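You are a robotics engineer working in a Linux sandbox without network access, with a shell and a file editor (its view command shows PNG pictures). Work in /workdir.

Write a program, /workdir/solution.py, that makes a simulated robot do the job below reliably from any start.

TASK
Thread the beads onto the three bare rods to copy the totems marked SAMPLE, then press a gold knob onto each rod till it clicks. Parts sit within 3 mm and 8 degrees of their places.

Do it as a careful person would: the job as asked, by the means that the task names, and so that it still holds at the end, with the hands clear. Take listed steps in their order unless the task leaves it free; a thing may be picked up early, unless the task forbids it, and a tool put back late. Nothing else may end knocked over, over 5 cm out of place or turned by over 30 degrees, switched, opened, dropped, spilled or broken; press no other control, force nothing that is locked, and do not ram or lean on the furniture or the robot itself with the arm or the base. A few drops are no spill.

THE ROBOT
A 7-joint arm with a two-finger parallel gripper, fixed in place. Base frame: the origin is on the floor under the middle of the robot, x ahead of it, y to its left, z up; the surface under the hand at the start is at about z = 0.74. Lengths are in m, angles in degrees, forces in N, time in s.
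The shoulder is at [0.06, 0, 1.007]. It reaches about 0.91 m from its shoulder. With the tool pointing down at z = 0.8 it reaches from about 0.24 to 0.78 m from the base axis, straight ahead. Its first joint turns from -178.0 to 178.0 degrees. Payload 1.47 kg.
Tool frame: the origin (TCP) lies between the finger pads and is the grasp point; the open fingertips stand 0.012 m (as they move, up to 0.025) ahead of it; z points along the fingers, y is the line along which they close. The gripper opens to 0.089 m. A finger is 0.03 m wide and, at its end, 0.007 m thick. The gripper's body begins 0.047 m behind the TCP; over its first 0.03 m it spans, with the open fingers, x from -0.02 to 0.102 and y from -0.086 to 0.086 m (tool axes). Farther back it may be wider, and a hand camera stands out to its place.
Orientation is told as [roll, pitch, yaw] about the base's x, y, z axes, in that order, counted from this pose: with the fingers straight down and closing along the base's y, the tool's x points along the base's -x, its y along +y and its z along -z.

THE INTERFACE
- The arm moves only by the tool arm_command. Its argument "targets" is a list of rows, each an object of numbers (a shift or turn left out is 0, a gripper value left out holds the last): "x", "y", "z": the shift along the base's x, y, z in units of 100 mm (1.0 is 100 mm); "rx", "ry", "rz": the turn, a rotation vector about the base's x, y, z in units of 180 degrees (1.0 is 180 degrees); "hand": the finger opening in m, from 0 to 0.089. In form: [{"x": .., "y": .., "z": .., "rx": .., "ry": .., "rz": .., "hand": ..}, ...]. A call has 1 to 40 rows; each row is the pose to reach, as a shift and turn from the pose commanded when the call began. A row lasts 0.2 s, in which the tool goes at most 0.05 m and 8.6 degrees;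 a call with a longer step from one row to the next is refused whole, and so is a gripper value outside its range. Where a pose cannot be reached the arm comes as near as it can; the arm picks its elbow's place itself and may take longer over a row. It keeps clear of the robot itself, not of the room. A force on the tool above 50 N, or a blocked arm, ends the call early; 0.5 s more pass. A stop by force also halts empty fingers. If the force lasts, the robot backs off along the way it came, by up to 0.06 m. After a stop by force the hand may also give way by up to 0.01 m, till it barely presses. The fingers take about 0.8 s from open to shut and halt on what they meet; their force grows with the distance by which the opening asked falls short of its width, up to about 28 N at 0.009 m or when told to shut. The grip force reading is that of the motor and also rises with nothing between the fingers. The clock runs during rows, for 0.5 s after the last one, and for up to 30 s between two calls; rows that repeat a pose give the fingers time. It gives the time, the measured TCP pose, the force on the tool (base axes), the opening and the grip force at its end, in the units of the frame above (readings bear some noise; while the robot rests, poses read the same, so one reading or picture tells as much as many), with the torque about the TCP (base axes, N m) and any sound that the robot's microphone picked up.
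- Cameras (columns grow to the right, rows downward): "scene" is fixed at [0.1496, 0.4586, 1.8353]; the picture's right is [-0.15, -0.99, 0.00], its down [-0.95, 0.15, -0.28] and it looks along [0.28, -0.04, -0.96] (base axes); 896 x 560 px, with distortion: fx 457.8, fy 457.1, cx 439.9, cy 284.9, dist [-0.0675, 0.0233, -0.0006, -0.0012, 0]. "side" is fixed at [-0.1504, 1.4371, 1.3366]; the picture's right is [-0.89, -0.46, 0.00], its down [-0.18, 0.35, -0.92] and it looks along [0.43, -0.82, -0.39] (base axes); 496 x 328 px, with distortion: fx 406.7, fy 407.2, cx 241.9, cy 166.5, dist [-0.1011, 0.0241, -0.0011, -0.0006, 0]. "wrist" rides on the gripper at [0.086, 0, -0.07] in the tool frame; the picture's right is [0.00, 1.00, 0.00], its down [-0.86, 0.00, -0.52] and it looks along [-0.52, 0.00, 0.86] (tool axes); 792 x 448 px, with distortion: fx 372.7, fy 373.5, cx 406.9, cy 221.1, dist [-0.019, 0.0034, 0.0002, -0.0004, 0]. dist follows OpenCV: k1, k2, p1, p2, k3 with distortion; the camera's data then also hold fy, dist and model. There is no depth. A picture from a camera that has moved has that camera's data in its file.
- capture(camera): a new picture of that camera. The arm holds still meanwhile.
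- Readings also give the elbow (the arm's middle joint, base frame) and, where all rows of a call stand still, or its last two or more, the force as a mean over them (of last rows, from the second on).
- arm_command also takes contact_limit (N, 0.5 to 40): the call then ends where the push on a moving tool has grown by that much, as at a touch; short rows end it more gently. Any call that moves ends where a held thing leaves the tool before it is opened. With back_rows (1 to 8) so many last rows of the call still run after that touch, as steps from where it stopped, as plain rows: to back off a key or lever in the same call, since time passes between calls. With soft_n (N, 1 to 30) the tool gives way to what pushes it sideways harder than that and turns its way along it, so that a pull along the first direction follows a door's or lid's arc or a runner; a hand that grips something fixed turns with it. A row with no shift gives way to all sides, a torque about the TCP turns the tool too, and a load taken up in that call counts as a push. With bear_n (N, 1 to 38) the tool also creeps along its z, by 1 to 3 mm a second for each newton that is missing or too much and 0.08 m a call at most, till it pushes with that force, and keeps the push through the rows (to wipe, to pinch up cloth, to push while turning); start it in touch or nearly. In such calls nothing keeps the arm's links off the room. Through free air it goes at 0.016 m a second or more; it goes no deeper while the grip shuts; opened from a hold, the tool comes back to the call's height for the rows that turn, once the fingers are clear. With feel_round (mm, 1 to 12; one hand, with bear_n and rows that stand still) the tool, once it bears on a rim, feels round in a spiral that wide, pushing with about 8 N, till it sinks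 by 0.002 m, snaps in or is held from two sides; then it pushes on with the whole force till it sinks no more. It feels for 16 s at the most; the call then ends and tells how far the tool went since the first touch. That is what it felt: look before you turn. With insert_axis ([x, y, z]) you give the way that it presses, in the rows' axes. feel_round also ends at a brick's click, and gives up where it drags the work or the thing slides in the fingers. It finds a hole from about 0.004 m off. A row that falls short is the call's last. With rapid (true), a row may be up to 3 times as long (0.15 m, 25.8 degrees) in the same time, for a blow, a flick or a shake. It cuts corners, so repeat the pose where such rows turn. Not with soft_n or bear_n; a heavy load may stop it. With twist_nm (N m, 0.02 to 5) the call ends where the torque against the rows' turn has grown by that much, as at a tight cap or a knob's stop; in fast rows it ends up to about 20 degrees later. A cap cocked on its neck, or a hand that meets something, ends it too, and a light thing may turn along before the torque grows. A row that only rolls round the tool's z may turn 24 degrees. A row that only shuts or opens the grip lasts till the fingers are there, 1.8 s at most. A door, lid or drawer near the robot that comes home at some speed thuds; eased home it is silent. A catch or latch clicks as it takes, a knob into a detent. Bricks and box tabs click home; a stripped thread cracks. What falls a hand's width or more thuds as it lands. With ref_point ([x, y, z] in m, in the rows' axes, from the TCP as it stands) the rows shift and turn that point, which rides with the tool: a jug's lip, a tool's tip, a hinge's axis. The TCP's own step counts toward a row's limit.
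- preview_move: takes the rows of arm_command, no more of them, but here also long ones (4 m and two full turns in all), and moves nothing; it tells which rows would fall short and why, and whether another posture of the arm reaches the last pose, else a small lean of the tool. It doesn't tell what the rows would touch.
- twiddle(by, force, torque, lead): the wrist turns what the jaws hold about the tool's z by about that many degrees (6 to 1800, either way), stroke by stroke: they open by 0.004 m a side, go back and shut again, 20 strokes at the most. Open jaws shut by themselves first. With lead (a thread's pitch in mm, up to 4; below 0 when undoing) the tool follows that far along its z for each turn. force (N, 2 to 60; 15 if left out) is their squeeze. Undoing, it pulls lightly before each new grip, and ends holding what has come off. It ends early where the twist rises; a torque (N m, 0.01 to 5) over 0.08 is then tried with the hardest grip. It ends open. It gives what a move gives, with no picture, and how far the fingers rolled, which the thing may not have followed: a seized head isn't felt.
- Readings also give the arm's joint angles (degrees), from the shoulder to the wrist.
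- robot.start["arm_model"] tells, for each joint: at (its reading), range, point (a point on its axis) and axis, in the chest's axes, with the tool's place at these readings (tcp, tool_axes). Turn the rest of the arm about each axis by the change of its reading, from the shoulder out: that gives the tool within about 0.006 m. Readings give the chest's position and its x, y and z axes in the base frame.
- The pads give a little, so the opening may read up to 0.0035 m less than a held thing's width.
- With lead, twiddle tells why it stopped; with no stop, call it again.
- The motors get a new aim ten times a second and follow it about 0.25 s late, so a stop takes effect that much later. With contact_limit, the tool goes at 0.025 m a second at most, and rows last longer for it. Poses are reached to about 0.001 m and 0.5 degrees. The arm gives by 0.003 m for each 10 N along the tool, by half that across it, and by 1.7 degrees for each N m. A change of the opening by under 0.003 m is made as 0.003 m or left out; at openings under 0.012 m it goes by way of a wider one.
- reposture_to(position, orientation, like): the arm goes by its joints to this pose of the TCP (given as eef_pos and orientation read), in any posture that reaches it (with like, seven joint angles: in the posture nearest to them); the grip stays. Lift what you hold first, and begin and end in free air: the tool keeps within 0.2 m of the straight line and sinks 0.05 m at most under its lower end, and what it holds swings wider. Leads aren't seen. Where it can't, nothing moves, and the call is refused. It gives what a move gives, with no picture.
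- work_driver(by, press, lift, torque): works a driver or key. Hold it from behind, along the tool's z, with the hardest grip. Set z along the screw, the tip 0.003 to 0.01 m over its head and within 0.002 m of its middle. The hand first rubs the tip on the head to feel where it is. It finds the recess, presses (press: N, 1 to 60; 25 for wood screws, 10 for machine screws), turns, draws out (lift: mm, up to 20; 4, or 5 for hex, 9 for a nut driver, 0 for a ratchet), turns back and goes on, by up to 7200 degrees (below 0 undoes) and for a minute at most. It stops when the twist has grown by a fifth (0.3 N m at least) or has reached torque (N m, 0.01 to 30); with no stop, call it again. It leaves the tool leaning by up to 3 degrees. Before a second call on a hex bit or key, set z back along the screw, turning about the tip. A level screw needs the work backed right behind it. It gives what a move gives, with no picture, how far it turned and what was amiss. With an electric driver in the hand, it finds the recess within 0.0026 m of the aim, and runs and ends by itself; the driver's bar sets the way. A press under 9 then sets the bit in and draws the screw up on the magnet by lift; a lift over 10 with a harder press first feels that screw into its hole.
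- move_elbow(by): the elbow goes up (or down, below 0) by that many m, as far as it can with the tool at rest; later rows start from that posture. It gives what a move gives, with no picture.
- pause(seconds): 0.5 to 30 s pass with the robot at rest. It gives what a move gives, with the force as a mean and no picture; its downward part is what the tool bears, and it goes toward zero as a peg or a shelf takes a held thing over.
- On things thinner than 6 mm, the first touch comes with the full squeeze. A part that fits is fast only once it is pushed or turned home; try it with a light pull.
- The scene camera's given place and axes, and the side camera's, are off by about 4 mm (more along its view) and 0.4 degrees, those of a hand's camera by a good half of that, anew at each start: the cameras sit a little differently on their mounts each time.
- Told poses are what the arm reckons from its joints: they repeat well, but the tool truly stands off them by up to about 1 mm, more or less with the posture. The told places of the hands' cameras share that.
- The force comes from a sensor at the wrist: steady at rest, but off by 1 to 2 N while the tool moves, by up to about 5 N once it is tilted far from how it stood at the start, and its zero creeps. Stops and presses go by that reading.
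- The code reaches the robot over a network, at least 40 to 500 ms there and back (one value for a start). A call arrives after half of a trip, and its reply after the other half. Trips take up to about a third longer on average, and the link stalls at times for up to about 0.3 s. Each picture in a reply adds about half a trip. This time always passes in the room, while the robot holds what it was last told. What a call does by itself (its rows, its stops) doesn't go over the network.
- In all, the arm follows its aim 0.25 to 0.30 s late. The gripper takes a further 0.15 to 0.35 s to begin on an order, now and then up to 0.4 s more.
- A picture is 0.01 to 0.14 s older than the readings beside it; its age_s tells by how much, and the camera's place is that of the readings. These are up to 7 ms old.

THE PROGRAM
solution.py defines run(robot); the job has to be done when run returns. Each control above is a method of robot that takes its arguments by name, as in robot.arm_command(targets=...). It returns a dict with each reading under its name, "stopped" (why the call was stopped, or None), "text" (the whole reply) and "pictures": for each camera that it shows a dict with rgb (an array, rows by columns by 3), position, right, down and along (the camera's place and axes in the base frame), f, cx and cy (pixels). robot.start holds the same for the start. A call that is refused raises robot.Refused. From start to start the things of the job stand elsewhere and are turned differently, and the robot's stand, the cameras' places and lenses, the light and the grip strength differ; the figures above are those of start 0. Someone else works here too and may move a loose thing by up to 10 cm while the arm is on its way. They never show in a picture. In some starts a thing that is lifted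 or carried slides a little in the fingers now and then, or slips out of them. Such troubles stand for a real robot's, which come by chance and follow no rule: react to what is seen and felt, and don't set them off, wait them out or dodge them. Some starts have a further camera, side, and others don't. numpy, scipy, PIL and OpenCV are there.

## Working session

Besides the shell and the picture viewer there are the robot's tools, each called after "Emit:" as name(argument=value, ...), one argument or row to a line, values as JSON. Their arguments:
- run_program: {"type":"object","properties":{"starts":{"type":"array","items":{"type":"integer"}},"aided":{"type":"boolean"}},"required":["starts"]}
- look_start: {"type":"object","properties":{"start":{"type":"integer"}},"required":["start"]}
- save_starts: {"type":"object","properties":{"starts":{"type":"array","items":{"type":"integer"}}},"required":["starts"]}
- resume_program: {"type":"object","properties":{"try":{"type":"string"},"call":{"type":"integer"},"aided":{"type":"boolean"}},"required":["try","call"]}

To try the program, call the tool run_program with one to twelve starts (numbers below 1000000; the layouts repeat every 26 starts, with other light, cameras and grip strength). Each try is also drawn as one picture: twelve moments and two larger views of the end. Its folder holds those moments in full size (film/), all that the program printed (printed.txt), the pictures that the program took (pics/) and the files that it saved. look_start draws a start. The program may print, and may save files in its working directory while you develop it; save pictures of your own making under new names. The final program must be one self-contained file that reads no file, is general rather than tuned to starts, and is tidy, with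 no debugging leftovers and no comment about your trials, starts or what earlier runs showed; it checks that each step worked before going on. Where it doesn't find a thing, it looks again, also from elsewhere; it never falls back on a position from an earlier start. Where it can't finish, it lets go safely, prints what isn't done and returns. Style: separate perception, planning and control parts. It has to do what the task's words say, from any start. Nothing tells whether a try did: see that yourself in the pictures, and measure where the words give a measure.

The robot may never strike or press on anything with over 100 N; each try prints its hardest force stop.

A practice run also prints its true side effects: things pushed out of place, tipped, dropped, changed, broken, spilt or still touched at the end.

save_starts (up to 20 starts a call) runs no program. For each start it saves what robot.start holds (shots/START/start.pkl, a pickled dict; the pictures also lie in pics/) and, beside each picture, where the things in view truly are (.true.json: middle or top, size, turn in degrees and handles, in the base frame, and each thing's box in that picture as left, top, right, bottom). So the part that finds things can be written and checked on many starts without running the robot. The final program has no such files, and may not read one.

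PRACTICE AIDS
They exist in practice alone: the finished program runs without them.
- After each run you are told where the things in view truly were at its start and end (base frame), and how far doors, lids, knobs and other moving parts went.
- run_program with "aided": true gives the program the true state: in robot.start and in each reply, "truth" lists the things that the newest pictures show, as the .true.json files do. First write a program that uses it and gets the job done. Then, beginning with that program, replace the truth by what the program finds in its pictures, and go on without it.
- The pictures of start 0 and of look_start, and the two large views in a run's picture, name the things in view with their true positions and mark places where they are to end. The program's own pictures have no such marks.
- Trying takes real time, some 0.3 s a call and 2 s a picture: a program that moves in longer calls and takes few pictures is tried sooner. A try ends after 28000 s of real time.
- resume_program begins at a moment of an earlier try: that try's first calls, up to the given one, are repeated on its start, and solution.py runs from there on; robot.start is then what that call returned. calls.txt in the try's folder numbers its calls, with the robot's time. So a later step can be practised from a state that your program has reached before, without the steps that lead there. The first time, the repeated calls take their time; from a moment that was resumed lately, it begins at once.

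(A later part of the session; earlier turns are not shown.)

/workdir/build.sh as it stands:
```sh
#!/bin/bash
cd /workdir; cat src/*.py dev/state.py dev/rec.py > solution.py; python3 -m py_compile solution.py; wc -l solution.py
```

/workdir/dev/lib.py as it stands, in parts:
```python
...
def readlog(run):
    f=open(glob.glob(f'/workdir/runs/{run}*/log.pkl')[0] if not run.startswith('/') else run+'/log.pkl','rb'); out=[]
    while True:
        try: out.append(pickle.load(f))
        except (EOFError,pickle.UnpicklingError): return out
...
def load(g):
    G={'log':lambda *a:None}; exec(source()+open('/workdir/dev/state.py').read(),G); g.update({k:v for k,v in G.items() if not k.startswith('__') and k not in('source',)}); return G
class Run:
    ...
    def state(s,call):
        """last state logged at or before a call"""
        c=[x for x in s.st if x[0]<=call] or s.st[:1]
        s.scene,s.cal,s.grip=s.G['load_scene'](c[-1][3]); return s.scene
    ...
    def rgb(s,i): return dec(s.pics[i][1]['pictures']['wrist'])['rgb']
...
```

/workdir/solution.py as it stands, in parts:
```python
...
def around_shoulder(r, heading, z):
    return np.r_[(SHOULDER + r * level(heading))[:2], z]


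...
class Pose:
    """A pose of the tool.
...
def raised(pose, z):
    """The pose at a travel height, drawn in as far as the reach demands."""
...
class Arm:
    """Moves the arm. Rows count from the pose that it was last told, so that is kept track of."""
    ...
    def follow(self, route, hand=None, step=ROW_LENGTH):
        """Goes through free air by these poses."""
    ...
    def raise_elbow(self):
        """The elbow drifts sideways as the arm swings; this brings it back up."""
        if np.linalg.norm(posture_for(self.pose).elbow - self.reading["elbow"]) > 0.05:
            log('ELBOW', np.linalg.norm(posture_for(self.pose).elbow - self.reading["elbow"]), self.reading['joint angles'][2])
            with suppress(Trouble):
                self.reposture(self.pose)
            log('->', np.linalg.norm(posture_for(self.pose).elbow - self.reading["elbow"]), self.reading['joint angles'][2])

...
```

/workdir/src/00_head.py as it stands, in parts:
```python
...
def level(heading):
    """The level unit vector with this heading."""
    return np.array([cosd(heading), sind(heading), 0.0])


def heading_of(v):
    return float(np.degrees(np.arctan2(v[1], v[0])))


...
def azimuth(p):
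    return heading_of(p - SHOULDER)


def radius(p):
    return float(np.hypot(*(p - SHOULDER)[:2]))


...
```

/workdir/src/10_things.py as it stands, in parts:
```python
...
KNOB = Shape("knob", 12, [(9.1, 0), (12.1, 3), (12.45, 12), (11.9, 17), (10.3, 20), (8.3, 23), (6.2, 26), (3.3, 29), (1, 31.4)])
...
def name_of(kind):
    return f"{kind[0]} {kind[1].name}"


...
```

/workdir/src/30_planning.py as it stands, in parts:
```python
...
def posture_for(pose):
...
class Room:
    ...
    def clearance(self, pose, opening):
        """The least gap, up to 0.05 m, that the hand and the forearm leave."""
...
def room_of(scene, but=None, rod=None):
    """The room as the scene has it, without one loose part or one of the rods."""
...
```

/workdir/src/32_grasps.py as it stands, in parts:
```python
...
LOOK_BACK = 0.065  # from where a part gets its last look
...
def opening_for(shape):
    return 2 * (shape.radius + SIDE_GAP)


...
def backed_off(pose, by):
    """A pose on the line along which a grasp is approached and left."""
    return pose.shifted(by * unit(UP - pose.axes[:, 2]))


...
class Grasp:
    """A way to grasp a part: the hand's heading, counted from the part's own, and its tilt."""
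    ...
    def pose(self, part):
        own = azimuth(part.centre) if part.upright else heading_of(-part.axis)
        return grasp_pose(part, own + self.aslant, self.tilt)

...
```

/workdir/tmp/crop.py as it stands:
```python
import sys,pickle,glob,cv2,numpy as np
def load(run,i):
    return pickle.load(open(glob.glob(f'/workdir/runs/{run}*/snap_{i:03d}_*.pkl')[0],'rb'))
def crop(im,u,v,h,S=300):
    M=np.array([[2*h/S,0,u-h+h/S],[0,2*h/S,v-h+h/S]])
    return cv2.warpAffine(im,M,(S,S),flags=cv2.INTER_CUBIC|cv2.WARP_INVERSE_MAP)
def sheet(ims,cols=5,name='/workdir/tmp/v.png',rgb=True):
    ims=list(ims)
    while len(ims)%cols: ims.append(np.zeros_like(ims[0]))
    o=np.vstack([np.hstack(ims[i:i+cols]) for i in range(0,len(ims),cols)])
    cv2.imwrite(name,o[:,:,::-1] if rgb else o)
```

```bash
cd /workdir; python3 tmp/e.py 020; tail -150 runs/020_start109/dev.txt | cut -c1-200
```

```text
== 020_start106
^<c25p9 base 1.8 0.4 m0.23> sample ok grbel(t30)
 c36p12 TROUBLE the fingers missed the green bell
 c37p12 SEARCH green bell grbel(t15){4:0.6,-0.1 1N}. whbal(t42). pidis. yebar{4:0.9,-0.1 0N}. bldia. blbel{4:0.8,-0.4 0N}. yedis{6:-1.1,0.4 4N}. rebal<c201p44 free 1.9>{5:-0.0,-0.7 3N}. whdis(t10). grbar(t25){4:-0.2,0.6 0N}. pidia{5:-0.2,-0.9 0N}. bldis. orbel. blbar{4:0.1,0.7 1N}.
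 c340p69 LOOK AGAIN whdia(t10). grdis^. yebal. gokno(t48)^{4:-0.6,-0.1 3N} press0.0 0.0 snap pressed0.2 -0.1 -2.5 0.6 0.4 15 gokno(t-10) put gokno(t48)^{4:-0.6,-0.2 0N} press0.0 0.0 snap pressed0.4 0.2 -2.8 -0.5 -0.7 16 gokno(t28) put gokno(t48)^^{5:0.7,-0.0 2N} press0.0 0.0 snap
== 020_start109
^^^<c27p9 base -3.1 -2.0 m0.31> sample ok grbel(t30). whbal{5:0.7,0.4 0N}. pidis^{4:0.9,-0.1 0N}. yebar{4:0.6,-0.0 0N}. bldia. blbel. yedis. rebal. whdis. grbar. pidia(t-10){5:0.8,1.5 2N}. bldis{4:0.6,-0.2 0N}. orbel. blbar. whdia(t10)
 c338p68 TROUBLE the fingers missed the white diamond
 c339p68 SEARCH white diamond whdia. grdis. yebal^. gokno(t36)<c418p84 base 0.6 0.4 m0.86>{4:0.7,-0.3 2N} press0.0 0.0 press0.0 0.0 snap pressed-2.0 -0.9 -12 -1.0 0.7 4.3 gokno(t36)^ press0.0 0.0 snap pressed-0.4 0.0 -2.9 0.4 0.6 10
 c479p90 TROUBLE there is no way to grasp the gold knob
 c480p90 TROUBLE there is no way to grasp the gold knob
 c481p90 TROUBLE there is no way to grasp the gold knob
 c482p90 TROUBLE there is no way to grasp the gold knob
 c483p90 TROUBLE there is no way to grasp the gold knob
 c484p90 TROUBLE there is no way to grasp the gold knob
 c485p90 TROUBLE there is no way to grasp the gold knob
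 c486p90 TROUBLE there is no way to grasp the gold knob
 c487p90 GIVEN UP 2 the gold knob could not be put on its rod
== 020_start111
^^^<c27p9 base -2.0 -4.2 m0.33> sample ok grbel{4:0.8,-0.3 1N}. whbal{4:1.0,0.2 1N}. pidis{4:-0.3,-0.6 1N}. yebar. bldia{5:0.9,-0.0 2N}. blbel(t-10).
 c155p33 HEARD thud yedis(t10). rebal(t20). whdis. grbar{5:-0.6,-0.8 0N}. pidia(t10). bldis(t10). orbel. blbar. whdia
 c332p68 TROUBLE the white diamond is not where it was whdia. grdis{4:-0.6,-0.1 1N}. yebal{5:-1.3,-0.3 4N}. gokno(t48)^ press0.0 0.0 snap pressed0.1 0.3 -2.8 -1.3 -0.7 17 gokno(t42) press0.0 0.0 snap pressed-0.2 0.4 -2.5 -0.5 0.9 17 gokno(t28) put gokno(t48)^ press0.0 0.0 press0.0 0.0 snap pressed-1.1 0.2 -11 -3.5 1.1 17
== 020_start113
^ sample ok grbel(t15). whbal{6:1.1,0.4 2N}. pidis{4:1.0,0.3 1N}. yebar. bldia(t42){4:0.8,-0.3 0N}. blbel.
 c155p33 HEARD thud yedis. rebal(t10). whdis{6:-1.0,-0.5 4N}. grbar. pidia(t30). bldis^. orbel. blbar{5:-0.5,-0.0 4N}. whdia. grdis. yebal. gokno(t48){5:0.9,0.1 2N} press0.0 0.0 snap pressed-0.5 0.8 -3.4 -2.1 -0.2 19 gokno put gokno(t48)^ press0.0 0.0 snap pressed-0.2 0.1 -2.5 -1.8 -1.4 16 gokno(t-10) put gokno(t48){5:-1.0,0.3 3N} press0.0 0.0 snap pressed-0.1 0.2 -2.5 -1.6 -1.1 16
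== 020_start114
^<c25p9 base -2.2 1.5 m0.25> sample ok grbel. whbal. pidis(t15). yebar. bldia^. blbel.
 c154p33 HEARD thud yedis. rebal. whdis. grbar. pidia{4:0.8,0.2 0N}. bldis. orbel. blbar(t10). whdia{5:-0.8,0.4 0N}. grdis(t15). yebal^. gokno(t42) press0.0 0.0 snap pressed-0.1 0.2 -2.4 -1.6 -2.9 18 gokno put gokno(t48)^ press0.0 0.0 snap pressed0.1 -0.1 -2.6 -0.7 -1.6 17 gokno put gokno(t48)^^ press0.0 0.0 snap pressed0.2 0.1 -2.9 -0.6 -1.1 17
== 020_start86
^^^^<c31p10 base 2.2 -4.5 m0.34> sample ok orbel(t30){4:0.7,0.3 0N}.
 c53p14 HEARD thud blbar(t25). whdia(t25)<c88p22 free 1.0>. grdis(t30){8:-1.5,0.1 4N}. yebal(t30). blbel(t15).
 c163p34 HEARD thud yedis(t15){4:1.6,-0.7 0N}. rebal(t15). whdis(t15){6:0.3,-0.6 4N}. grbar(t15){5:0.9,-0.6 3N}. pidia(t15). bldis(t15){5:1.0,-0.5 2N}. grbel(t15){5:0.7,0.1 0N}. whbal. pidis{4:0.6,0.1 0N}. yebar. bldia. gokno(t48)^ press0.0 24 snap pressed-0.8 -0.5 -2.9 -2.1 -1.4 15 gokno(t48){5:1.1,0.3 1N} press0.0 8.0 snap pressed-0.6 -0.4 -5.2 -2.1 -0.6 15 gokno(t42)
 c475p88 TROUBLE the gold knob can't be grasped as planned gokno put gokno(t48)<c501p93 free 2.1> press0.0 0.0 snap pressed-0.3 -0.2 -2.6 -1.0 -0.3 17
c223 p46 t356 pick green barrel [0.5177 0.5038 0.754 ] turn 0.0 tilt 0
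c230 p48 t369 gripped [0.5179 0.5036 0.754 ] 0.03 [-0.5  0.3  0.2]
c234 p49 t375 held 0.30 0.48 0.914
c234 p49 t375 base [0.1415 0.3217] 0.577
c234 p49 t375 line up 1 turn 0 tilt 0.0 depth 0.06 fit 0.296 off 1.033 0.297
c236 p49 t378 step -0.965 [ 0.0455  0.2189 -0.1   ]
c237 p49 t378 step 0.135 [0.062  0.0785 0.1   ]
c238 p49 t379 step 2.536 [ 0.2644  0.1734 -0.2   ]
c239 p49 t380 step 4.636 [0.1405 0.0165 0.    ]
c240 p49 t381 step 6.638 [0.1405 0.0165 0.    ]
c240 p49 t381 entered 4 [0.  0.2]
c241 p49 t384 sunk True 60.056 [0, 0, 0]
c244 p50 t387 pick pink diamond [0.2861 0.0358 0.752 ] turn 0.0 tilt -10
c251 p52 t400 gripped [0.2862 0.0351 0.752 ] 0.044 [-0.3  0.5  0.1]
c255 p53 t406 held 0.39 0.62 0.942
c255 p53 t406 base [-0.1076 -0.183 ] 0.607
c255 p53 t406 line up 1 turn 0 tilt -10.0 depth 0.048 fit 0.393 off 0.944 0.68
c257 p53 t408 step -1.062 [0.2809 0.033  0.    ]
c258 p53 t409 step 0.339 [0.2024 0.095  0.2   ]
c259 p53 t410 step 2.04 [0.5 0.6 1.7]
c260 p53 t411 step 4.742 [ 0.946   1.0368 -0.1   ]
c261 p53 t412 step 6.141 [0.3553 0.6114 0.4   ]
c262 p53 t413 step 7.141 [0.062  0.0785 0.2   ]
c262 p53 t413 entered 5 [0.8 1.5]
c263 p53 t416 sunk True 49.05 [0, 0, 0]
c266 p54 t419 pick blue disc [0.6415 0.0981 0.746 ] turn 0.0 tilt 0
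c273 p56 t432 gripped [0.6416 0.0977 0.746 ] 0.052 [-0.3  0.6 -0.1]
c277 p57 t439 held 0.28 0.37 1.688
c277 p57 t439 base [-0.1283  0.2184] 0.565
c277 p57 t439 line up 1 turn 0 tilt 0.0 depth 0.024 fit 0.284 off 1.309 1.62
c279 p57 t441 step -0.497 [0.4834 0.1278 0.    ]
c280 p57 t442 step 0.803 [0.6074 0.2847 0.    ]
c281 p57 t443 step 3.305 [0.4049 0.1898 0.2   ]
c282 p57 t444 step 5.306 [0.4049 0.1898 0.1   ]
c283 p57 t445 step 6.506 [0.6694 0.3631 0.1   ]
c283 p57 t445 entered 4 [ 0.6 -0.2]
c284 p57 t446 sunk True 24.313 [0, 0, 0]
c287 p58 t449 pick orange bell [0.305  0.3027 0.745 ] turn 0.0 tilt 0
c294 p60 t462 gripped [0.3053 0.3027 0.745 ] 0.047 [-0.5  0.5  0.1]
c298 p61 t467 held 0.35 0.50 1.144
c298 p61 t467 base [ 0.0516 -0.1981] 0.734
c298 p61 t467 line up 2 turn 15 tilt 0.0 depth 0.06 fit 0.346 off 0.922 0.853
c300 p61 t470 step -1.36 [ 0.0698  0.0716 -0.3   ]
c301 p61 t470 step 1.041 [-0.0733  0.2113  0.    ]
c302 p61 t471 step 3.342 [-0.1431  0.1397  0.2   ]
c303 p61 t472 step 4.642 [-0.2147  0.2095  0.    ]
c304 p61 t473 step 7.444 [-0.0017  0.1414  0.    ]
c304 p61 t473 entered 4 [ 0.  -0.3]
c305 p61 t476 sunk True 59.771 [0, 0, 0]
c308 p62 t479 pick blue barrel [0.5262 0.405  0.754 ] turn 0.0 tilt 0
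c315 p64 t492 gripped [0.526  0.4055 0.754 ] 0.03 [-0.6  0.5  0.3]
c319 p65 t498 held 0.31 0.46 1.288
c319 p65 t498 base [-0.0599  0.1489] 0.728
c319 p65 t498 line up 2 turn 15 tilt 0.0 depth 0.06 fit 0.312 off 0.952 0.515
c321 p65 t500 step -1.228 [ 0.0034 -0.2828  0.    ]
c322 p65 t501 step 0.673 [ 0.1448 -0.2811  0.    ]
c323 p65 t502 step 2.774 [ 0.0017 -0.1414 -0.1   ]
c324 p65 t503 step 5.276 [ 0.1448 -0.2811 -0.2   ]
c325 p65 t504 step 6.375 [ 0.0733 -0.2113 -0.1   ]
c326 p65 t505 step 7.376 [ 0.2147 -0.2095  0.    ]
c326 p65 t505 entered 5 [-0.4  0.1]
c327 p65 t508 sunk True 60.405 [0, 0, 0]
c330 p66 t511 pick white diamond [0.5487 0.321  0.752 ] turn 75.244 tilt 10
c337 p68 t526 gripped [0.5485 0.3211 0.752 ] 0.0 [-0.3  0.8 -0.1]
c338 p68 t528 TROUBLE the fingers missed the white diamond
c339 p68 t529 SEARCH white diamond
c342 p69 t534 pick white diamond [0.6036 0.2966 0.752 ] turn 0.0 tilt 0
c349 p71 t546 gripped [0.6034 0.2964 0.752 ] 0.044 [-0.5  0.4  0.3]
c353 p72 t552 held 0.20 0.88 7.457
c353 p72 t552 base [0.0159 0.0594] 0.735
c353 p72 t552 line up 2 turn 15 tilt 0.0 depth 0.06 fit 0.2 off 1.001 0.653
c355 p72 t554 step -1.07 [ 0.   0.  -0.3]
c356 p72 t555 step 1.431 [ 0.1431 -0.1397 -0.3   ]
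c357 p72 t556 step 2.532 [ 0.3544 -0.0664 -0.2   ]
c358 p72 t557 step 5.333 [-0.0017  0.1414 -0.2   ]
c359 p72 t558 step 6.434 [ 0.0017 -0.1414 -0.2   ]
c360 p72 t559 step 8.035 [-0.138  -0.2845 -0.2   ]
c360 p72 t559 entered 5 [ 0.1 -0.4]
c361 p72 t562 sunk True 59.27 [0, 0, 0]
c364 p73 t565 pick green disc [0.6743 0.2115 0.746 ] turn 0.0 tilt 0
c371 p75 t577 gripped [0.6745 0.2117 0.746 ] 0.051 [-0.4  0.7  0.3]
c375 p76 t583 held 0.18 0.38 0.845
c375 p76 t583 base [-0.1591  0.083 ] 0.755
c375 p76 t583 line up 2 turn 15 tilt 0.0 depth 0.056 fit 0.177 off 1.032 0.719
c377 p76 t586 step -0.744 [-0.2828 -0.0034  0.2   ]
c378 p76 t586 step 0.556 [ 0.0715 -0.0699  0.2   ]
c379 p76 t587 step 2.658 [-0.0732  0.2113  0.2   ]
c380 p76 t588 step 4.959 [-0.1431  0.1397  0.2   ]
c381 p76 t589 step 6.961 [-0.2146  0.2096  0.3   ]
c381 p76 t589 entered 4 [-0.1 -0.1]
c382 p76 t592 sunk True 56.195 [0, 0, 0]
c385 p77 t595 pick yellow ball [0.3008 0.6208 0.756 ] turn 0.0 tilt 0
c386 p77 t599 ELBOW 0.051 37.0
c387 p77 t601 -> 0.002 1.1
c393 p79 t610 gripped [0.3012 0.6208 0.756 ] 0.038 [-0.4  0.5  0.3]
c397 p80 t617 held 0.44 0.52 1.684
c397 p80 t617 base [ 0.0068 -0.3335] 0.82
c397 p80 t617 line up 2 turn 15 tilt 0.0 depth 0.044 fit 0.444 off 1.186 1.133
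c399 p80 t619 step -1.493 [ 0.0716 -0.0698  0.    ]
c400 p80 t620 step 0.707 [ 0.2112  0.0733 -0.2   ]
c401 p80 t621 step 3.508 [-0.0716  0.0698 -0.1   ]
c402 p80 t622 step 4.908 [0.0698 0.0716 0.    ]
c403 p80 t623 step 6.909 [ 0.0716 -0.0698 -0.3   ]
c403 p80 t623 entered 4 [-0.4  0.3]
c404 p80 t625 sunk True 44.319 [0, 0, 0]
c407 p81 t628 pick gold knob [0.3918 0.626  0.7525] turn 58.031 tilt 36
c414 p83 t642 gripped [0.3923 0.6259 0.7525] 0.025 [-0.2  0.6  0.4]
c418 p84 t650 held 0.23 0.40 0.627
c418 p84 t650 base [0.5931 0.3503] 0.864
c418 p84 t650 line up 0 turn 75 tilt -63.0 depth 0.007 fit 0.228 off 0.547 0.411
c420 p84 t652 step -0.932 [ 0.051  0.086 -0.1  ]
c421 p84 t653 step 1.469 [-0.0351  0.137  -0.1   ]
c422 p84 t654 step 2.335 [ 0.8 -0.2  1.6]
c423 p84 t655 step 4.87 [ 0.8253 -0.3726 -0.1   ]
c424 p84 t656 step 6.937 [ 0.5672 -0.2197 -0.4   ]
c424 p84 t656 entered 4 [ 0.7 -0.3]
c429 p85 t664 base [-0.4981 -0.3214] 0.75
c431 p85 t668 press (np.int64(0), 0) True [-0.2  1.  -9.4] [-0.6  1.   1.1]
c434 p85 t670 STOPPED stopped in row 1: the held thing left the tool; the commanded pose is now the measured one
c437 p86 t674 base [-0.1312  0.2387] 0.712
c439 p86 t677 press (np.int64(0), 0) True [ 0.2  0.2 -6.1] [-0.3  0.7  0.7]
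c445 p86 t682 HEARD snap
c445 p86 t683 pressed [ -2.   -0.9 -12.2] [-1.   0.7  4.3]
c447 p86 t685 pick gold knob [0.3062 0.3822 0.7525] turn 25.368 tilt 36
c448 p86 t689 ELBOW 0.079 -29.2
c449 p86 t690 -> 0.001 -0.1
c455 p88 t698 gripped [0.3027 0.3827 0.7525] 0.025 [-0.1  0.6  0.5]
c459 p89 t707 held 0.26 0.49 -0.225
c459 p89 t707 base [-0.3044 -0.7618] 0.597
c459 p89 t707 line up 1 turn -60 tilt -63.0 depth 0.007 fit 0.258 off 0.679 0.395
c461 p89 t709 step -0.596 [-0.0929 -0.037   0.    ]
c462 p89 t710 step 1.204 [-0.1118 -0.2598  0.1   ]
c463 p89 t711 step 2.605 [ 0.111  -0.2787  0.1   ]
c464 p89 t712 step 5.106 [-1.0581  0.2245 -0.5   ]
c465 p89 t713 step 5.705 [-0.0559 -0.1299  0.1   ]
c466 p89 t714 step 7.205 [ 0.037  -0.0929 -0.1   ]
c466 p89 t714 entered 5 [-0.3  0.3]
c471 p90 t721 base [-0.0167  0.7513] 0.79
c473 p90 t725 press (np.int64(0), 0) True [ 0.4  0.9 -9.2] [-0.2  0.9  1.1]
c477 p90 t728 HEARD snap
c477 p90 t730 pressed [-0.4  0.  -2.9] [0.4 0.6 9.7]
c479 p90 t733 TROUBLE there is no way to grasp the gold knob
c480 p90 t736 TROUBLE there is no way to grasp the gold knob
c481 p90 t738 TROUBLE there is no way to grasp the gold knob
c482 p90 t741 TROUBLE there is no way to grasp the gold knob
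c483 p90 t743 TROUBLE there is no way to grasp the gold knob
c484 p90 t746 TROUBLE there is no way to grasp the gold knob
c485 p90 t748 TROUBLE there is no way to grasp the gold knob
c486 p90 t750 TROUBLE there is no way to grasp the gold knob
c487 p90 t752 GIVEN UP 2 the gold knob could not be put on its rod
```

View /workdir/runs/020_start109/film.png

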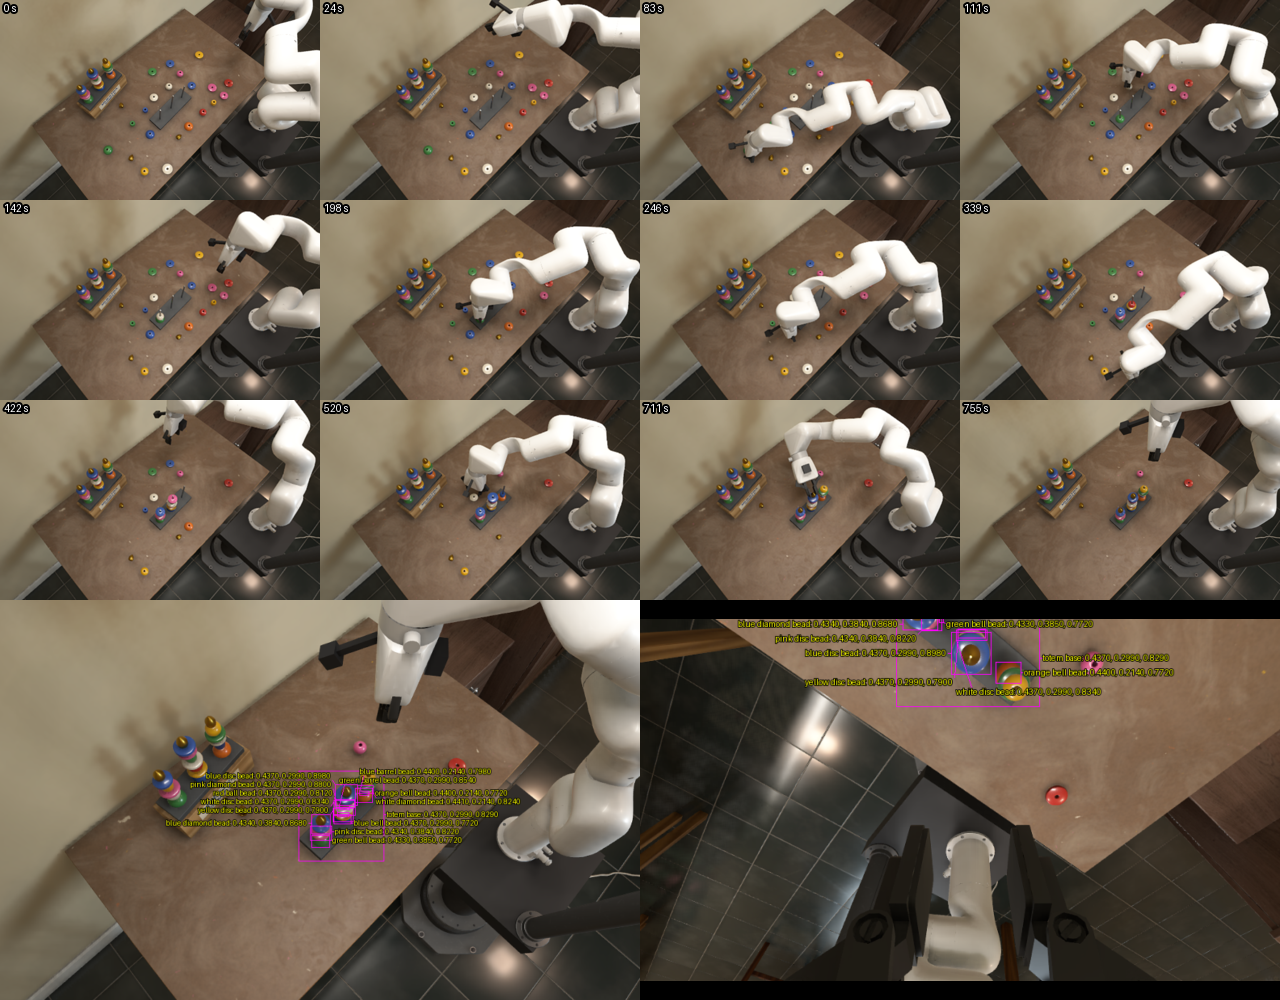

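```bash
cd /workdir; cat dev/lib.py; cat dev/state.py; cat tmp/ed.py; ls runs/020_start109/film runs/020_start109/pics | head -30
```

```text
import sys,glob,pickle,json,cv2,numpy as np,time
sys.path.insert(0,'/workdir/tmp')
from crop import crop,sheet
np.set_printoptions(suppress=True,precision=4,linewidth=170)
def readlog(run):
    f=open(glob.glob(f'/workdir/runs/{run}*/log.pkl')[0] if not run.startswith('/') else run+'/log.pkl','rb'); out=[]
    while True:
        try: out.append(pickle.load(f))
        except (EOFError,pickle.UnpicklingError): return out
def dec(p): return dict(p,rgb=cv2.imdecode(p['rgb'],1))
def shots(run):
    out=[]; last=None
    for n,kw,r in readlog(run):
        if 'eef_pos' in r: last=r
        if n=='capture': out.append((dec(r['pictures']['wrist']),last))
    return out
def truth(start):
    T={}
    for f in glob.glob(f'/workdir/shots/{start%26}/pics/*.true.json'):
        for t in json.load(open(f))['things']: T[t['name'].replace(' bead','')]=t
    return T
def source(): return ''.join(open(f).read() for f in sorted(glob.glob('/workdir/src/*.py')))
def mkviews(G,run,ids=None,mount=None,table=True):
    mount=np.zeros(6) if mount is None else mount
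    S=shots(run); S=S if ids is None else [S[i] for i in ids]
    return [G['View'](p,mount,np.array(r['eef_pos']),G['tool_axes'](r),r['gripper_width']) for p,r in S]
PAL=np.array([[0,0,0],[50,50,50],[130,100,80],[140,140,160],[255,255,255],[255,0,0],[255,128,0],[255,255,0],[0,200,0],[0,80,255],[255,100,220]],np.uint8)
def aim(run):
    c=readlog(run)[0][2]['pictures']['scene']; return c['position']+c['along']*(0.74-c['position'][2])/c['along'][2]
def show(G,v,things,ctr=None,h=None,S=260,reach=3,gamma=0.8,text=None):
    C=[c for t in things for c in t.contours(v,reach)]; allp=np.concatenate([c[1] for c in C])
    ctr=(allp.min(0)+allp.max(0))/2 if ctr is None else ctr; h=np.ptp(allp,axis=0).max()*0.62+2 if h is None else h
    im=crop((255*(v.rgb/255.)**gamma).astype(np.uint8),ctr[0],ctr[1],h,S).copy(); T=lambda x:tuple(np.round(((x-ctr+h)*S/(2*h)-0.5)*16).astype(int))
    for p in allp: cv2.circle(im,T(p),8,(0,255,255),-1,cv2.LINE_AA,4)
    for t in things:
        P,N,O=G['measure_edges'](v,t,reach); k=~np.isnan(O)
        for p in v.project(P[k])+N[k]*O[k,None]: cv2.circle(im,T(p),8,(255,0,0),-1,cv2.LINE_AA,4)
    if text: cv2.putText(im,text,(3,14),0,0.45,(255,255,0),1)
    return im
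def states(run):
    f=open(glob.glob(f'/workdir/runs/{run}*/states.pkl')[0],'rb'); out=[]
    while True:
        try: out.append(pickle.load(f))
        except EOFError: return out
def load(g):
    G={'log':lambda *a:None}; exec(source()+open('/workdir/dev/state.py').read(),G); g.update({k:v for k,v in G.items() if not k.startswith('__') and k not in('source',)}); return G
class Run:
    def __init__(s,G,run):
        s.G=G; s.L=readlog(run); s.st=states(run); s.name=run; s.pics=[]; last=None
        for i,(n,kw,r) in enumerate(s.L):
            if 'eef_pos' in r: last=r
            if n=='capture': s.pics.append((i,r,last))
    def state(s,call):
        """last state logged at or before a call"""
        c=[x for x in s.st if x[0]<=call] or s.st[:1]
        s.scene,s.cal,s.grip=s.G['load_scene'](c[-1][3]); return s.scene
    def view(s,i,label=True):
        G=s.G; _,c,r=s.pics[i]; tcp=np.array(r['eef_pos']); e=s.cal.effects(r['joint angles'],tcp)@s.cal.errors
        v=G['View'](dec(c['pictures']['wrist']),s.cal,r['joint angles'],tcp+e[:3],G['turned'](e[3:])@G['tool_axes'](r),r['gripper_width'])
        if label: v.label_colours(s.scene.light)
        return v
    def rgb(s,i): return dec(s.pics[i][1]['pictures']['wrist'])['rgb']
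    def truth(s,i): return {t['name'].replace(' bead',''):t for t in (s.pics[i][1].get('truth') or [])}

def dump_state(j):
    P=lambda p:(p.colour,p.shape.name,p.centre,p.axis); L=lambda b:(b.centre,b.heading,[[(c,s.name) for c,s in st] for st in b.stacks],b.rod_lengths); s=j.scene; a=j.arm; c=a.calibration
    return dict(model=c.model,errors=c.errors.copy(),certainty=c.certainty,light=s.light,table=(s.table.centre,s.table.heading),base=L(s.base),sample=L(s.sample),parts=[(P(p),d) for p,d in s.doubts.items()],
                grip=P(j.grip) if j.grip else None,tilt=j.tilt_at_pick,workplace=j.workplace,turn=a.pose.turn)
def load_scene(d):
    SH={s.name:s for s in (*BEAD_SHAPES,KNOB)}; P=lambda t:Part(t[0],SH[t[1]],t[2],t[3]); L=lambda t:Plate(t[0],t[1],[[(c,SH[s]) for c,s in st] for st in t[2]],t[3])
    s=Scene(); s.light=d['light']; s.table=Table(*d['table']); s.base=L(d['base']); s.sample=L(d['sample']); s.doubts={P(p):x for p,x in d['parts']}
    c=Calibration(d['model']); c.errors=d['errors'].copy(); c.certainty=d['certainty']
    return s,c,P(d['grip']) if d['grip'] else None
def load_state(robot,d):
    robot.start['pictures']={'scene':dict(position=np.array(d['workplace'])+UP,along=-UP)}; robot.start['arm_model']=d['model']
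    j=Job(robot); j.scene,j.arm.calibration,j.grip=load_scene(d); j.tilt_at_pick=d['tilt']
    j.arm.pose=Pose(j.arm.position,d['turn']); j.arm._adopt_measured_pose()
    return j
def sub(f,a,b,n=1):
    f='/workdir/src/'+[x for x in __import__('os').listdir('/workdir/src') if x.startswith(f)][0]
    s=open(f).read(); assert s.count(a)>=1,(f,a); open(f,'w').write(s.replace(a,b) if n==0 else s.replace(a,b,n))
def between(f,a,b,new):
    f='/workdir/src/'+[x for x in __import__('os').listdir('/workdir/src') if x.startswith(f)][0]
    s=open(f).read(); i=s.index(a); j=s.index(b,i) if b else len(s); open(f,'w').write(s[:i]+new+s[j:])
runs/020_start109/film:
00_0s.png
01_24s.png
02_83s.png
03_111s.png
04_142s.png
05_198s.png
06_246s.png
07_339s.png
08_422s.png
09_520s.png
10_711s.png
11_755s.png

runs/020_start109/pics:
000_scene.json
000_scene.png
000_side.json
000_side.png
000_wrist.json
000_wrist.png
005_wrist.json
005_wrist.png
009_wrist.json
009_wrist.png
012_wrist.json
012_wrist.png
015_wrist.json
015_wrist.png
017_wrist.json
```

```bash
cd /workdir; cat > tmp/t.py <<'E'
import sys; sys.path.insert(0,'dev')
from lib import *
G=load(globals())
R=Run(G,'020_start109'); s=R.state(480)
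for p in s.parts: print(name_of(p.kind),p.centre,p.axis,s.doubts[p])
print(s.sample.centre,s.sample.heading,s.base.centre,s.base.heading)
k=[p for p in s.parts if p.shape is KNOB][0]
print('in sample frame',(k.centre-s.sample.centre)@level(s.sample.heading),(k.centre-s.sample.centre)@level(s.sample.heading+90),'r',radius(k.centre),'az',azimuth(k.centre),'axis heading',heading_of(k.axis))
room=room_of(s,but=k)
for end in (0,180):
  for asl in (0,15,-15,30,-30,45,-45,60,-60,90):
    row=[]
    for tilt in (0,10,-10,20,-18,28,35,42,-28,-40):
        g=Grasp(end+asl,tilt).pose(k); o=opening_for(KNOB)
        ps=[g,backed_off(g,.015),backed_off(g,.04),backed_off(g,LOOK_BACK)]
        st=max(posture_for(p).strain for p in ps); gap=[room.clearance(p,o) for p in ps]
        row.append(f'{st:4.1f}/{min(gap)*1000:4.0f}({np.argmin(gap)})')
    print(end,asl,f'turn {g.turn:5.0f}',*row)
ims=[R.rgb(i) for i in (5,6,67,69)]
cv2.imwrite('tmp/v.png',np.vstack([np.hstack(ims[:2]),np.hstack(ims[2:])])[...,::-1])
E
python3 tmp/t.py
```

```text
red disc [ 0.3169 -0.0497  0.746 ] [0. 0. 1.] 2.0
pink ball [0.5499 0.1105 0.756 ] [0. 0. 1.] 0.5613186425877273
gold knob [0.6379 0.4793 0.7525] [ 0.7834 -0.6015 -0.1564] 0.5365634068772419
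[0.749  0.5041 0.8502] -80.1621953890378 [0.438  0.2992 0.76  ] 272.0269421159557
in sample frame 0.005407217624550888 -0.11367875613072594 r 0.7508253944707679 az 39.670943673165624 axis heading -37.51380661186184
0 0 turn   102  3.0/ -26(0)  3.7/ -24(0)  2.5/ -20(0)  4.5/ -36(2)  2.2/ -12(0)  5.2/ -50(3)  5.8/ -50(0)  6.5/ -47(0)  2.0/ -17(0)  2.0/ -16(0)
0 15 turn   117  3.0/ -26(0)  4.3/ -22(0)  1.9/ -23(0)  5.7/ -39(2)  1.2/  -1(0)  6.9/ -58(2)  7.9/ -75(2)  8.9/ -77(1)  0.5/  -6(0)  0.1/ -14(0)
0 -15 turn    87  3.0/ -26(0)  3.0/ -26(0)  3.2/ -18(0)  3.1/ -20(0)  3.5/  -8(0)  3.3/ -22(3)  3.6/ -27(0)  3.9/ -35(0)  3.9/  -9(0)  4.5/  -8(0)
0 30 turn   132  3.0/ -26(0)  4.9/ -21(0)  1.4/ -13(0)  6.8/ -41(2)  0.3/   1(0)  8.4/ -76(2)  9.7/ -96(1) 10.9/ -99(0)  0.0/ -15(0)  0.0/ -33(0)
0 -30 turn    72  3.0/ -26(0)  2.3/ -28(0)  3.9/ -16(0)  1.8/ -25(0)  4.7/  -7(0)  1.5/ -16(0)  1.4/ -17(0)  1.4/ -20(0)  5.7/  -5(0)  7.0/  -7(0)
0 45 turn   147  3.0/ -26(0)  5.3/ -20(0)  1.0/  -7(0)  7.6/ -46(0)  0.0/  -4(0)  9.5/ -67(1) 11.0/ -87(2) 12.5/ -99(1)  0.0/ -23(0)  0.0/ -39(0)
0 -45 turn    57  3.0/ -26(0)  1.7/ -31(0)  4.5/ -16(0)  0.7/  -6(0)  5.8/  -7(0)  0.1/  -3(0)  0.0/  -2(0)  0.0/   0(0)  7.4/  -3(0)  9.2/  -8(0)
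0 60 turn   163  3.0/ -26(0)  5.6/ -20(0)  0.7/  -6(0)  8.2/ -49(0)  0.4/ -11(0) 10.2/ -82(1) 11.9/ -95(1) 13.5/ -99(0)  0.3/ -35(0)  1.3/ -50(0)
0 -60 turn    42  3.0/ -26(0)  1.2/ -14(0)  5.0/ -16(0)  0.0/  -8(0)  6.7/ -14(0)  0.0/ -14(0)  0.0/ -20(0)  0.0/ -23(0)  8.7/ -17(0) 11.1/ -25(0)
0 90 turn  -167  3.0/ -26(0)  5.6/ -18(0)  1.0/  -7(0)  8.3/ -33(2)  0.8/ -14(0) 10.4/ -46(1) 12.1/ -77(2) 13.7/ -97(2)  0.5/ -41(0)  1.7/ -51(0)
180 0 turn   -76  3.0/ -26(0)  2.5/ -20(0)  3.7/ -24(0)  2.2/ -12(0)  4.3/ -29(2)  2.0/ -17(0)  2.0/ -18(0)  2.1/ -15(0)  5.2/ -50(3)  6.3/ -47(0)
180 15 turn   -61  3.0/ -26(0)  1.9/ -23(0)  4.3/ -22(0)  1.0/  -4(0)  5.4/ -30(1)  0.5/  -6(0)  0.3/ -11(0)  0.1/ -15(0)  6.9/ -58(2)  8.6/ -77(0)
180 -15 turn   -91  3.0/ -26(0)  3.2/ -18(0)  3.0/ -26(0)  3.5/  -7(0)  3.1/ -21(0)  3.9/  -9(0)  4.2/ -10(0)  4.6/  -7(0)  3.3/ -22(3)  3.8/ -31(0)
180 30 turn   -47  3.0/ -26(0)  1.4/ -21(0)  4.9/ -21(1)  0.1/  -4(0)  6.4/ -39(1)  0.0/ -15(0)  0.0/ -26(0)  0.0/ -35(0)  8.4/ -76(2) 10.6/ -99(1)
180 -30 turn  -106  3.0/ -26(0)  3.9/ -16(0)  2.3/ -28(0)  4.9/  -4(0)  1.9/ -26(0)  5.7/  -5(0)  6.4/  -7(0)  7.2/  -6(0)  1.5/ -16(0)  1.4/ -20(0)
180 45 turn   -32  3.0/ -26(0)  1.0/ -18(0)  5.3/ -20(0)  0.0/  -6(0)  7.2/ -46(1)  0.0/ -23(0)  0.0/ -34(0)  0.0/ -41(0)  9.5/ -67(1) 12.1/ -99(2)
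180 -45 turn  -121  3.0/ -26(0)  4.5/ -16(0)  1.7/ -31(0)  6.1/  -5(0)  0.9/  -8(0)  7.4/  -3(0)  8.4/  -6(0)  9.5/  -9(0)  0.1/  -3(0)  0.0/  -3(0)
180 60 turn   -17  3.0/ -26(0)  0.7/ -19(0)  5.6/ -21(1)  0.0/ -15(0)  7.7/ -47(2)  0.3/ -35(0)  1.1/ -50(0)  1.4/ -49(0) 10.2/ -82(1) 13.1/ -99(1)
180 -60 turn  -137  3.0/ -26(0)  5.0/ -16(0)  1.2/ -14(0)  7.1/ -14(0)  0.1/  -7(0)  8.7/ -17(0) 10.1/ -21(0) 11.4/ -25(0)  0.0/ -14(0)  0.0/ -23(0)
180 90 turn    13  3.0/ -26(0)  0.7/ -10(0)  5.6/ -19(1)  0.0/ -19(0)  7.8/ -24(1)  0.5/ -41(0)  1.4/ -51(0)  1.7/ -39(0) 10.4/ -46(0) 13.2/ -95(2)
```

View /workdir/tmp/v.png

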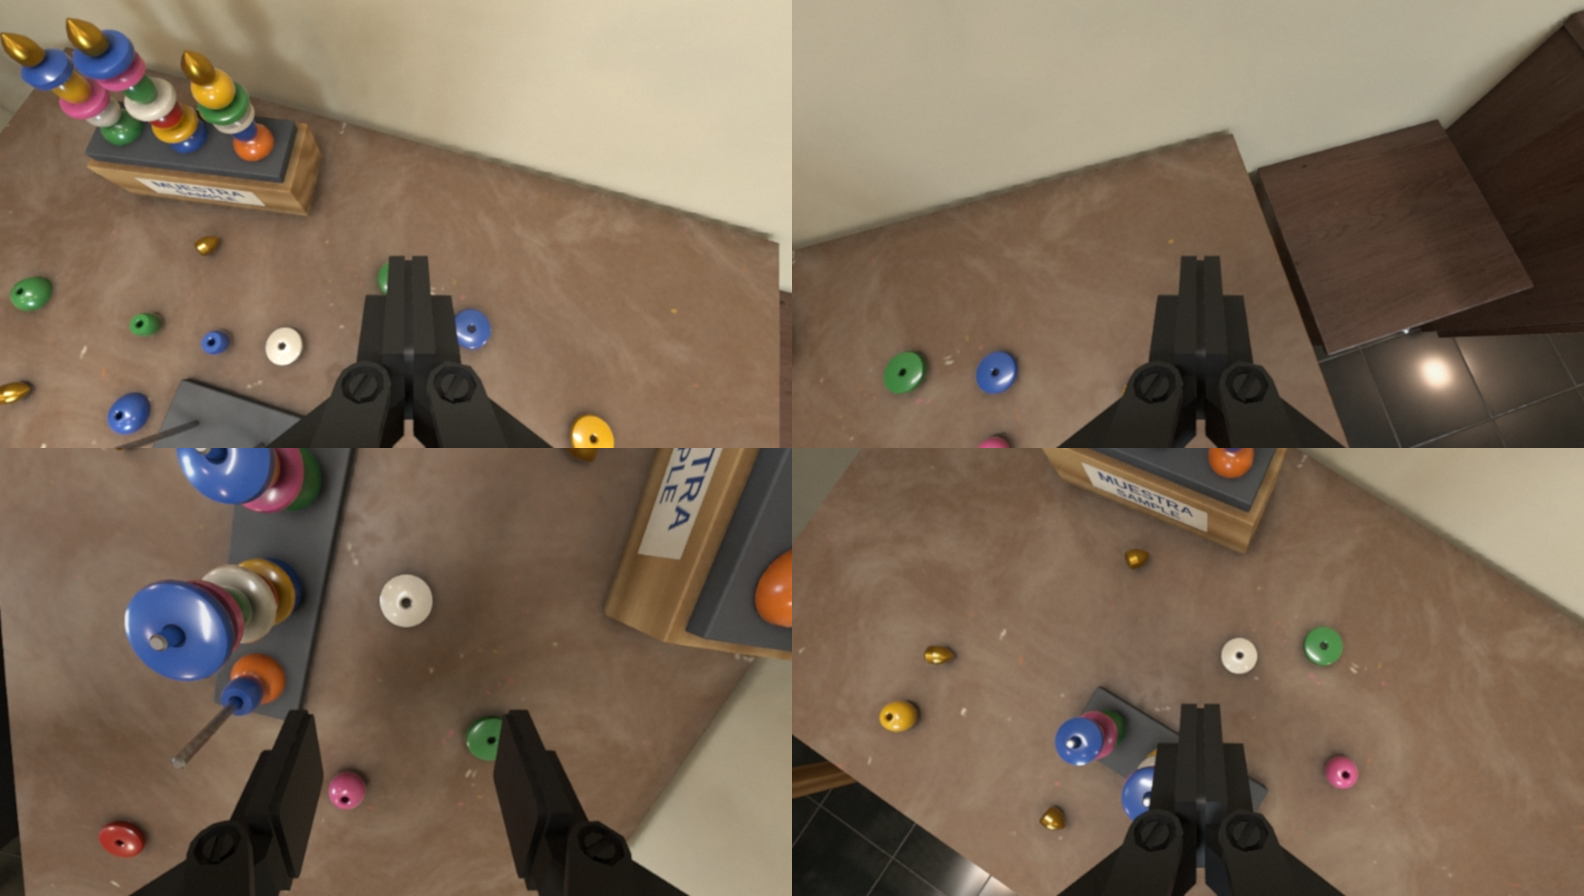

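```bash
cd /workdir; ls runs | cut -c1-3 | uniq -c | tr '\n' ' '; cat > tmp/t.py <<'E'
import sys; sys.path.insert(0,'dev')
from lib import *
L=readlog('020_start109')
m=L[0][2]['arm_model']
for k,v in m.items(): print(k,np.round(v,4) if not isinstance(v,str) else v)
print(L[0][2]['pictures'].keys())
for n,kw,r in L[1:6]: print(n,r.keys(), r.get('pictures',{}).keys())
E
python3 tmp/t.py; cat dev/rec.py; ls runs/020_start109; ls runs/020_start109/pics | wc -l; head -5 runs/020_start109/calls.txt | cut -c1-200
```

```text
      1 002       1 004       1 005       1 006       1 007       1 008       1 009       1 010       3 011       4 012       1 013       1 014       1 015       4 016       1 017       4 018       6 019       6 020 at [-91.96 -50.64  45.6  121.95  33.8   97.07 125.66]
range [[-175.  175.]
 [-116.  118.]
 [-175.  175.]
 [  -3.  181.]
 [-175.  175.]
 [ -95.  178.]
 [-175.  175.]]
point [[ 0.06    0.      0.    ]
 [ 0.06    0.      0.    ]
 [ 0.0677  0.2264  0.1858]
 [ 0.1044  0.2018  0.2142]
 [ 0.3332 -0.0426  0.3204]
 [ 0.3332 -0.0426  0.3204]
 [ 0.3775 -0.1043  0.2234]]
axis [[ 0.      0.      1.    ]
 [ 0.9994 -0.0342  0.    ]
 [ 0.0265  0.7727  0.6342]
 [ 0.7147  0.4289 -0.5524]
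 [ 0.579  -0.8059  0.1234]
 [ 0.8122  0.5834 -0.0004]
 [-0.0002 -0.0004 -1.    ]]


class Recorder:
    def __init__(s,robot):
        import pickle; s.r=robot; s.start=robot.start; s.Refused=robot.Refused; s.f=open('log.pkl','wb'); s.pk=pickle; s.n=0; s.pics=0; s.put('start',{},robot.start)
    def put(s,name,kw,r):
        r=dict(r); r.pop('text',None) if name=='arm_command' else None
        if r.get('pictures'): r['pictures']={k:dict(v,rgb=cv2.imencode('.png',v['rgb'],[cv2.IMWRITE_PNG_COMPRESSION,1])[1]) for k,v in r['pictures'].items()}
        s.pk.dump((name,kw,r),s.f); s.f.flush()
        if r.get('heard'): log('HEARD',r['heard'])
        if r.get('stopped') and not 'contact_limit' in kw: log('STOPPED',r['stopped'])
        if 'clock' in r: s.clock=r['clock']
    def __getattr__(s,name):
        def call(**kw):
            s.n+=1; s.pics+=name=='capture'
            try: r=getattr(s.r,name)(**kw)
            except s.r.Refused as e:
                s.put(name,kw,{'refused':str(e)}); raise
            s.put(name,kw,r); return r
        return call
_run=run; _R=[]; _LOG=open('dev.txt','w')
def log(*a):
    R=_R[0] if _R else None
    print(f'c{R.n} p{R.pics-1} t{R.clock:.0f}' if R else '',*[np.round(x,4 if np.abs(x).max()<1.5 else 1) if isinstance(x,np.ndarray) else round(float(x),3) if isinstance(x,(float,np.floating)) else x for x in a],file=_LOG,flush=True)
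    if _J and _J[0].scene.base and _J[0].scene.sample and _J[0].scene.table:
        import pickle; pickle.dump((R.n,R.pics-1,a[0],dump_state(_J[0])),_ST); _ST.flush()
_J=[]; _ST=open('states.pkl','wb'); _init=Job.__init__
def _keep(j,robot): _init(j,robot); _J[:]=[j]
Job.__init__=_keep
def run(robot):
    np.set_printoptions(suppress=True); _R.append(Recorder(robot)); _run(_R[0])
calls.txt
dev.txt
film
film.png
log.pkl
pics
printed.txt
solution.py
states.pkl
188
1 1.2 s arm_command
2 6.6 s arm_command
3 8.1 s reposture_to
4 8.2 s capture
5 10.8 s arm_commandTraceback (most recent call last):
  File "/workdir/tmp/t.py", line 5, in <module>
    for k,v in m.items(): print(k,np.round(v,4) if not isinstance(v,str) else v)
                                  ~~~~~~~~^^^^^
    return _wrapfunc(a, 'round', decimals=decimals, out=out)
    return _wrapit(obj, method, *args, **kwds)
    result = getattr(arr, method)(*args, **kwds)
numpy._core._exceptions._UFuncOutputCastingError: Cannot cast ufunc 'multiply' output from dtype('float64') to dtype('bool') with casting rule 'same_kind'
```

View /workdir/runs/020_start109/film/02_83s.png

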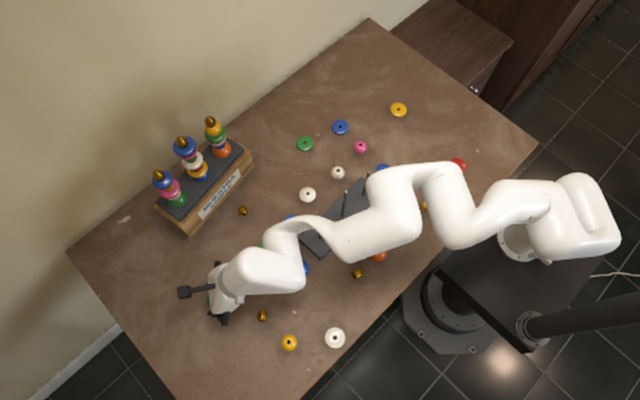

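```bash
cd /workdir; cat dev/exp.sh; cat > tmp/x_arm.py <<'E'
def run(robot):
    arm=Arm(robot); out=[]
    arm.follow([raised(arm.pose,1.15)],hand=0.04)
    for r,az,z,turn,tilt in ((0.55,45,1.08,0,0),(0.66,25,1.08,0,35),(0.55,25,1.08,75,-55),(0.55,25,1.08,-75,-55),(0.5,20,1.08,-90,45),(0.5,20,1.08,90,45),(0.45,0,1.08,0,0),(0.72,0,1.08,0,45)):
        p=Pose(around_shoulder(r,az,z),turn,tilt)
        try:
            arm.follow([p]); arm.raise_elbow()
        except Trouble as t: print(t)
        for c in ('scene','side'): robot.capture(camera=c)
E
cat src/*.py tmp/x_arm.py dev/state.py dev/rec.py > solution.py; python3 -m py_compile solution.py
```

```text
#!/bin/bash
# exp.sh file run call : builds solution.py with an experiment(j) that starts from the logged state
cd /workdir; python3 - "$2" "$3" <<'P'
import sys; sys.path.insert(0,'dev')
from lib import *
pickle.dump([x for x in states(sys.argv[1]) if x[0]<=int(sys.argv[2])][-1][3],open('/workdir/states/exp.pkl','wb'))
P
(cat src/*.py dev/state.py; cat $1; echo "
def run(robot):
    import pickle; experiment(load_state(robot,pickle.load(open('/workdir/states/exp.pkl','rb'))))"; cat dev/rec.py) > solution.py; python3 -m py_compile solution.py
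```

Emit:
run_program(
  starts=[0],
  aided=true,
)

```text
start 0: the program ran to its end; ended at 40 s after 26 calls; force stops 0; side effects: none; picture: runs/021_start0/film.png
truly, at the start (base frame, m): totem base middle [0.259, 0.347, 0.829], turned 81.0 degrees; green bell bead middle [0.644, 0.306, 0.752], turned -106.0 degrees; white ball bead middle [0.432, 0.081, 0.756], turned -72.0 degrees; pink disc bead middle [0.447, -0.084, 0.746], turned -81.0 degrees; yellow barrel bead middle [0.484, 0.329, 0.754], turned -8.0 degrees; blue diamond bead middle [0.575, 0.196, 0.752], turned 24.0 degrees; blue bell bead middle [0.333, 0.736, 0.752], turned -78.0 degrees; yellow disc bead middle [0.565, -0.019, 0.746], turned -13.0 degrees; red ball bead middle [0.254, 0.547, 0.756], turned -101.0 degrees; white disc bead middle [0.486, 0.581, 0.746], turned 5.0 degrees; green barrel bead middle [0.393, 0.305, 0.754], turned -90.0 degrees; pink diamond bead middle [0.267, 0.04, 0.752], turned -62.0 degrees; blue disc bead middle [0.709, 0.171, 0.746], turned 121.0 degrees; orange bell bead middle [0.379, 0.379, 0.752], turned 54.0 degrees; blue barrel bead middle [0.627, 0.481, 0.754], turned 74.0 degrees; white diamond bead middle [0.487, 0.195, 0.752], turned -71.0 degrees
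truly, at the end (base frame, m): totem base middle [0.259, 0.347, 0.829], turned 81.0 degrees; green bell bead middle [0.644, 0.306, 0.752], turned -106.0 degrees; white ball bead middle [0.432, 0.081, 0.756], turned -72.0 degrees; pink disc bead middle [0.447, -0.084, 0.746], turned -81.0 degrees; yellow barrel bead middle [0.484, 0.329, 0.754], turned -8.0 degrees; blue diamond bead middle [0.575, 0.196, 0.752], turned 24.0 degrees; blue bell bead middle [0.333, 0.736, 0.752], turned -78.0 degrees; yellow disc bead middle [0.565, -0.019, 0.746], turned -13.0 degrees; red ball bead middle [0.254, 0.547, 0.756], turned -101.0 degrees; white disc bead middle [0.486, 0.581, 0.746], turned 5.0 degrees; green barrel bead middle [0.393, 0.305, 0.754], turned -90.0 degrees; pink diamond bead middle [0.267, 0.04, 0.752], turned -62.0 degrees; blue disc bead middle [0.709, 0.171, 0.746], turned 121.0 degrees; orange bell bead middle [0.379, 0.379, 0.752], turned 54.0 degrees; blue barrel bead middle [0.627, 0.481, 0.754], turned 74.0 degrees; white diamond bead middle [0.487, 0.195, 0.752], turned -71.0 degrees
the arm fell short of its goal
the arm fell short of its goal
```

```bash
cd /workdir; ./build.sh; ls runs | tail -2
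```

```text
1965 solution.py
020_start86
021_start0
```

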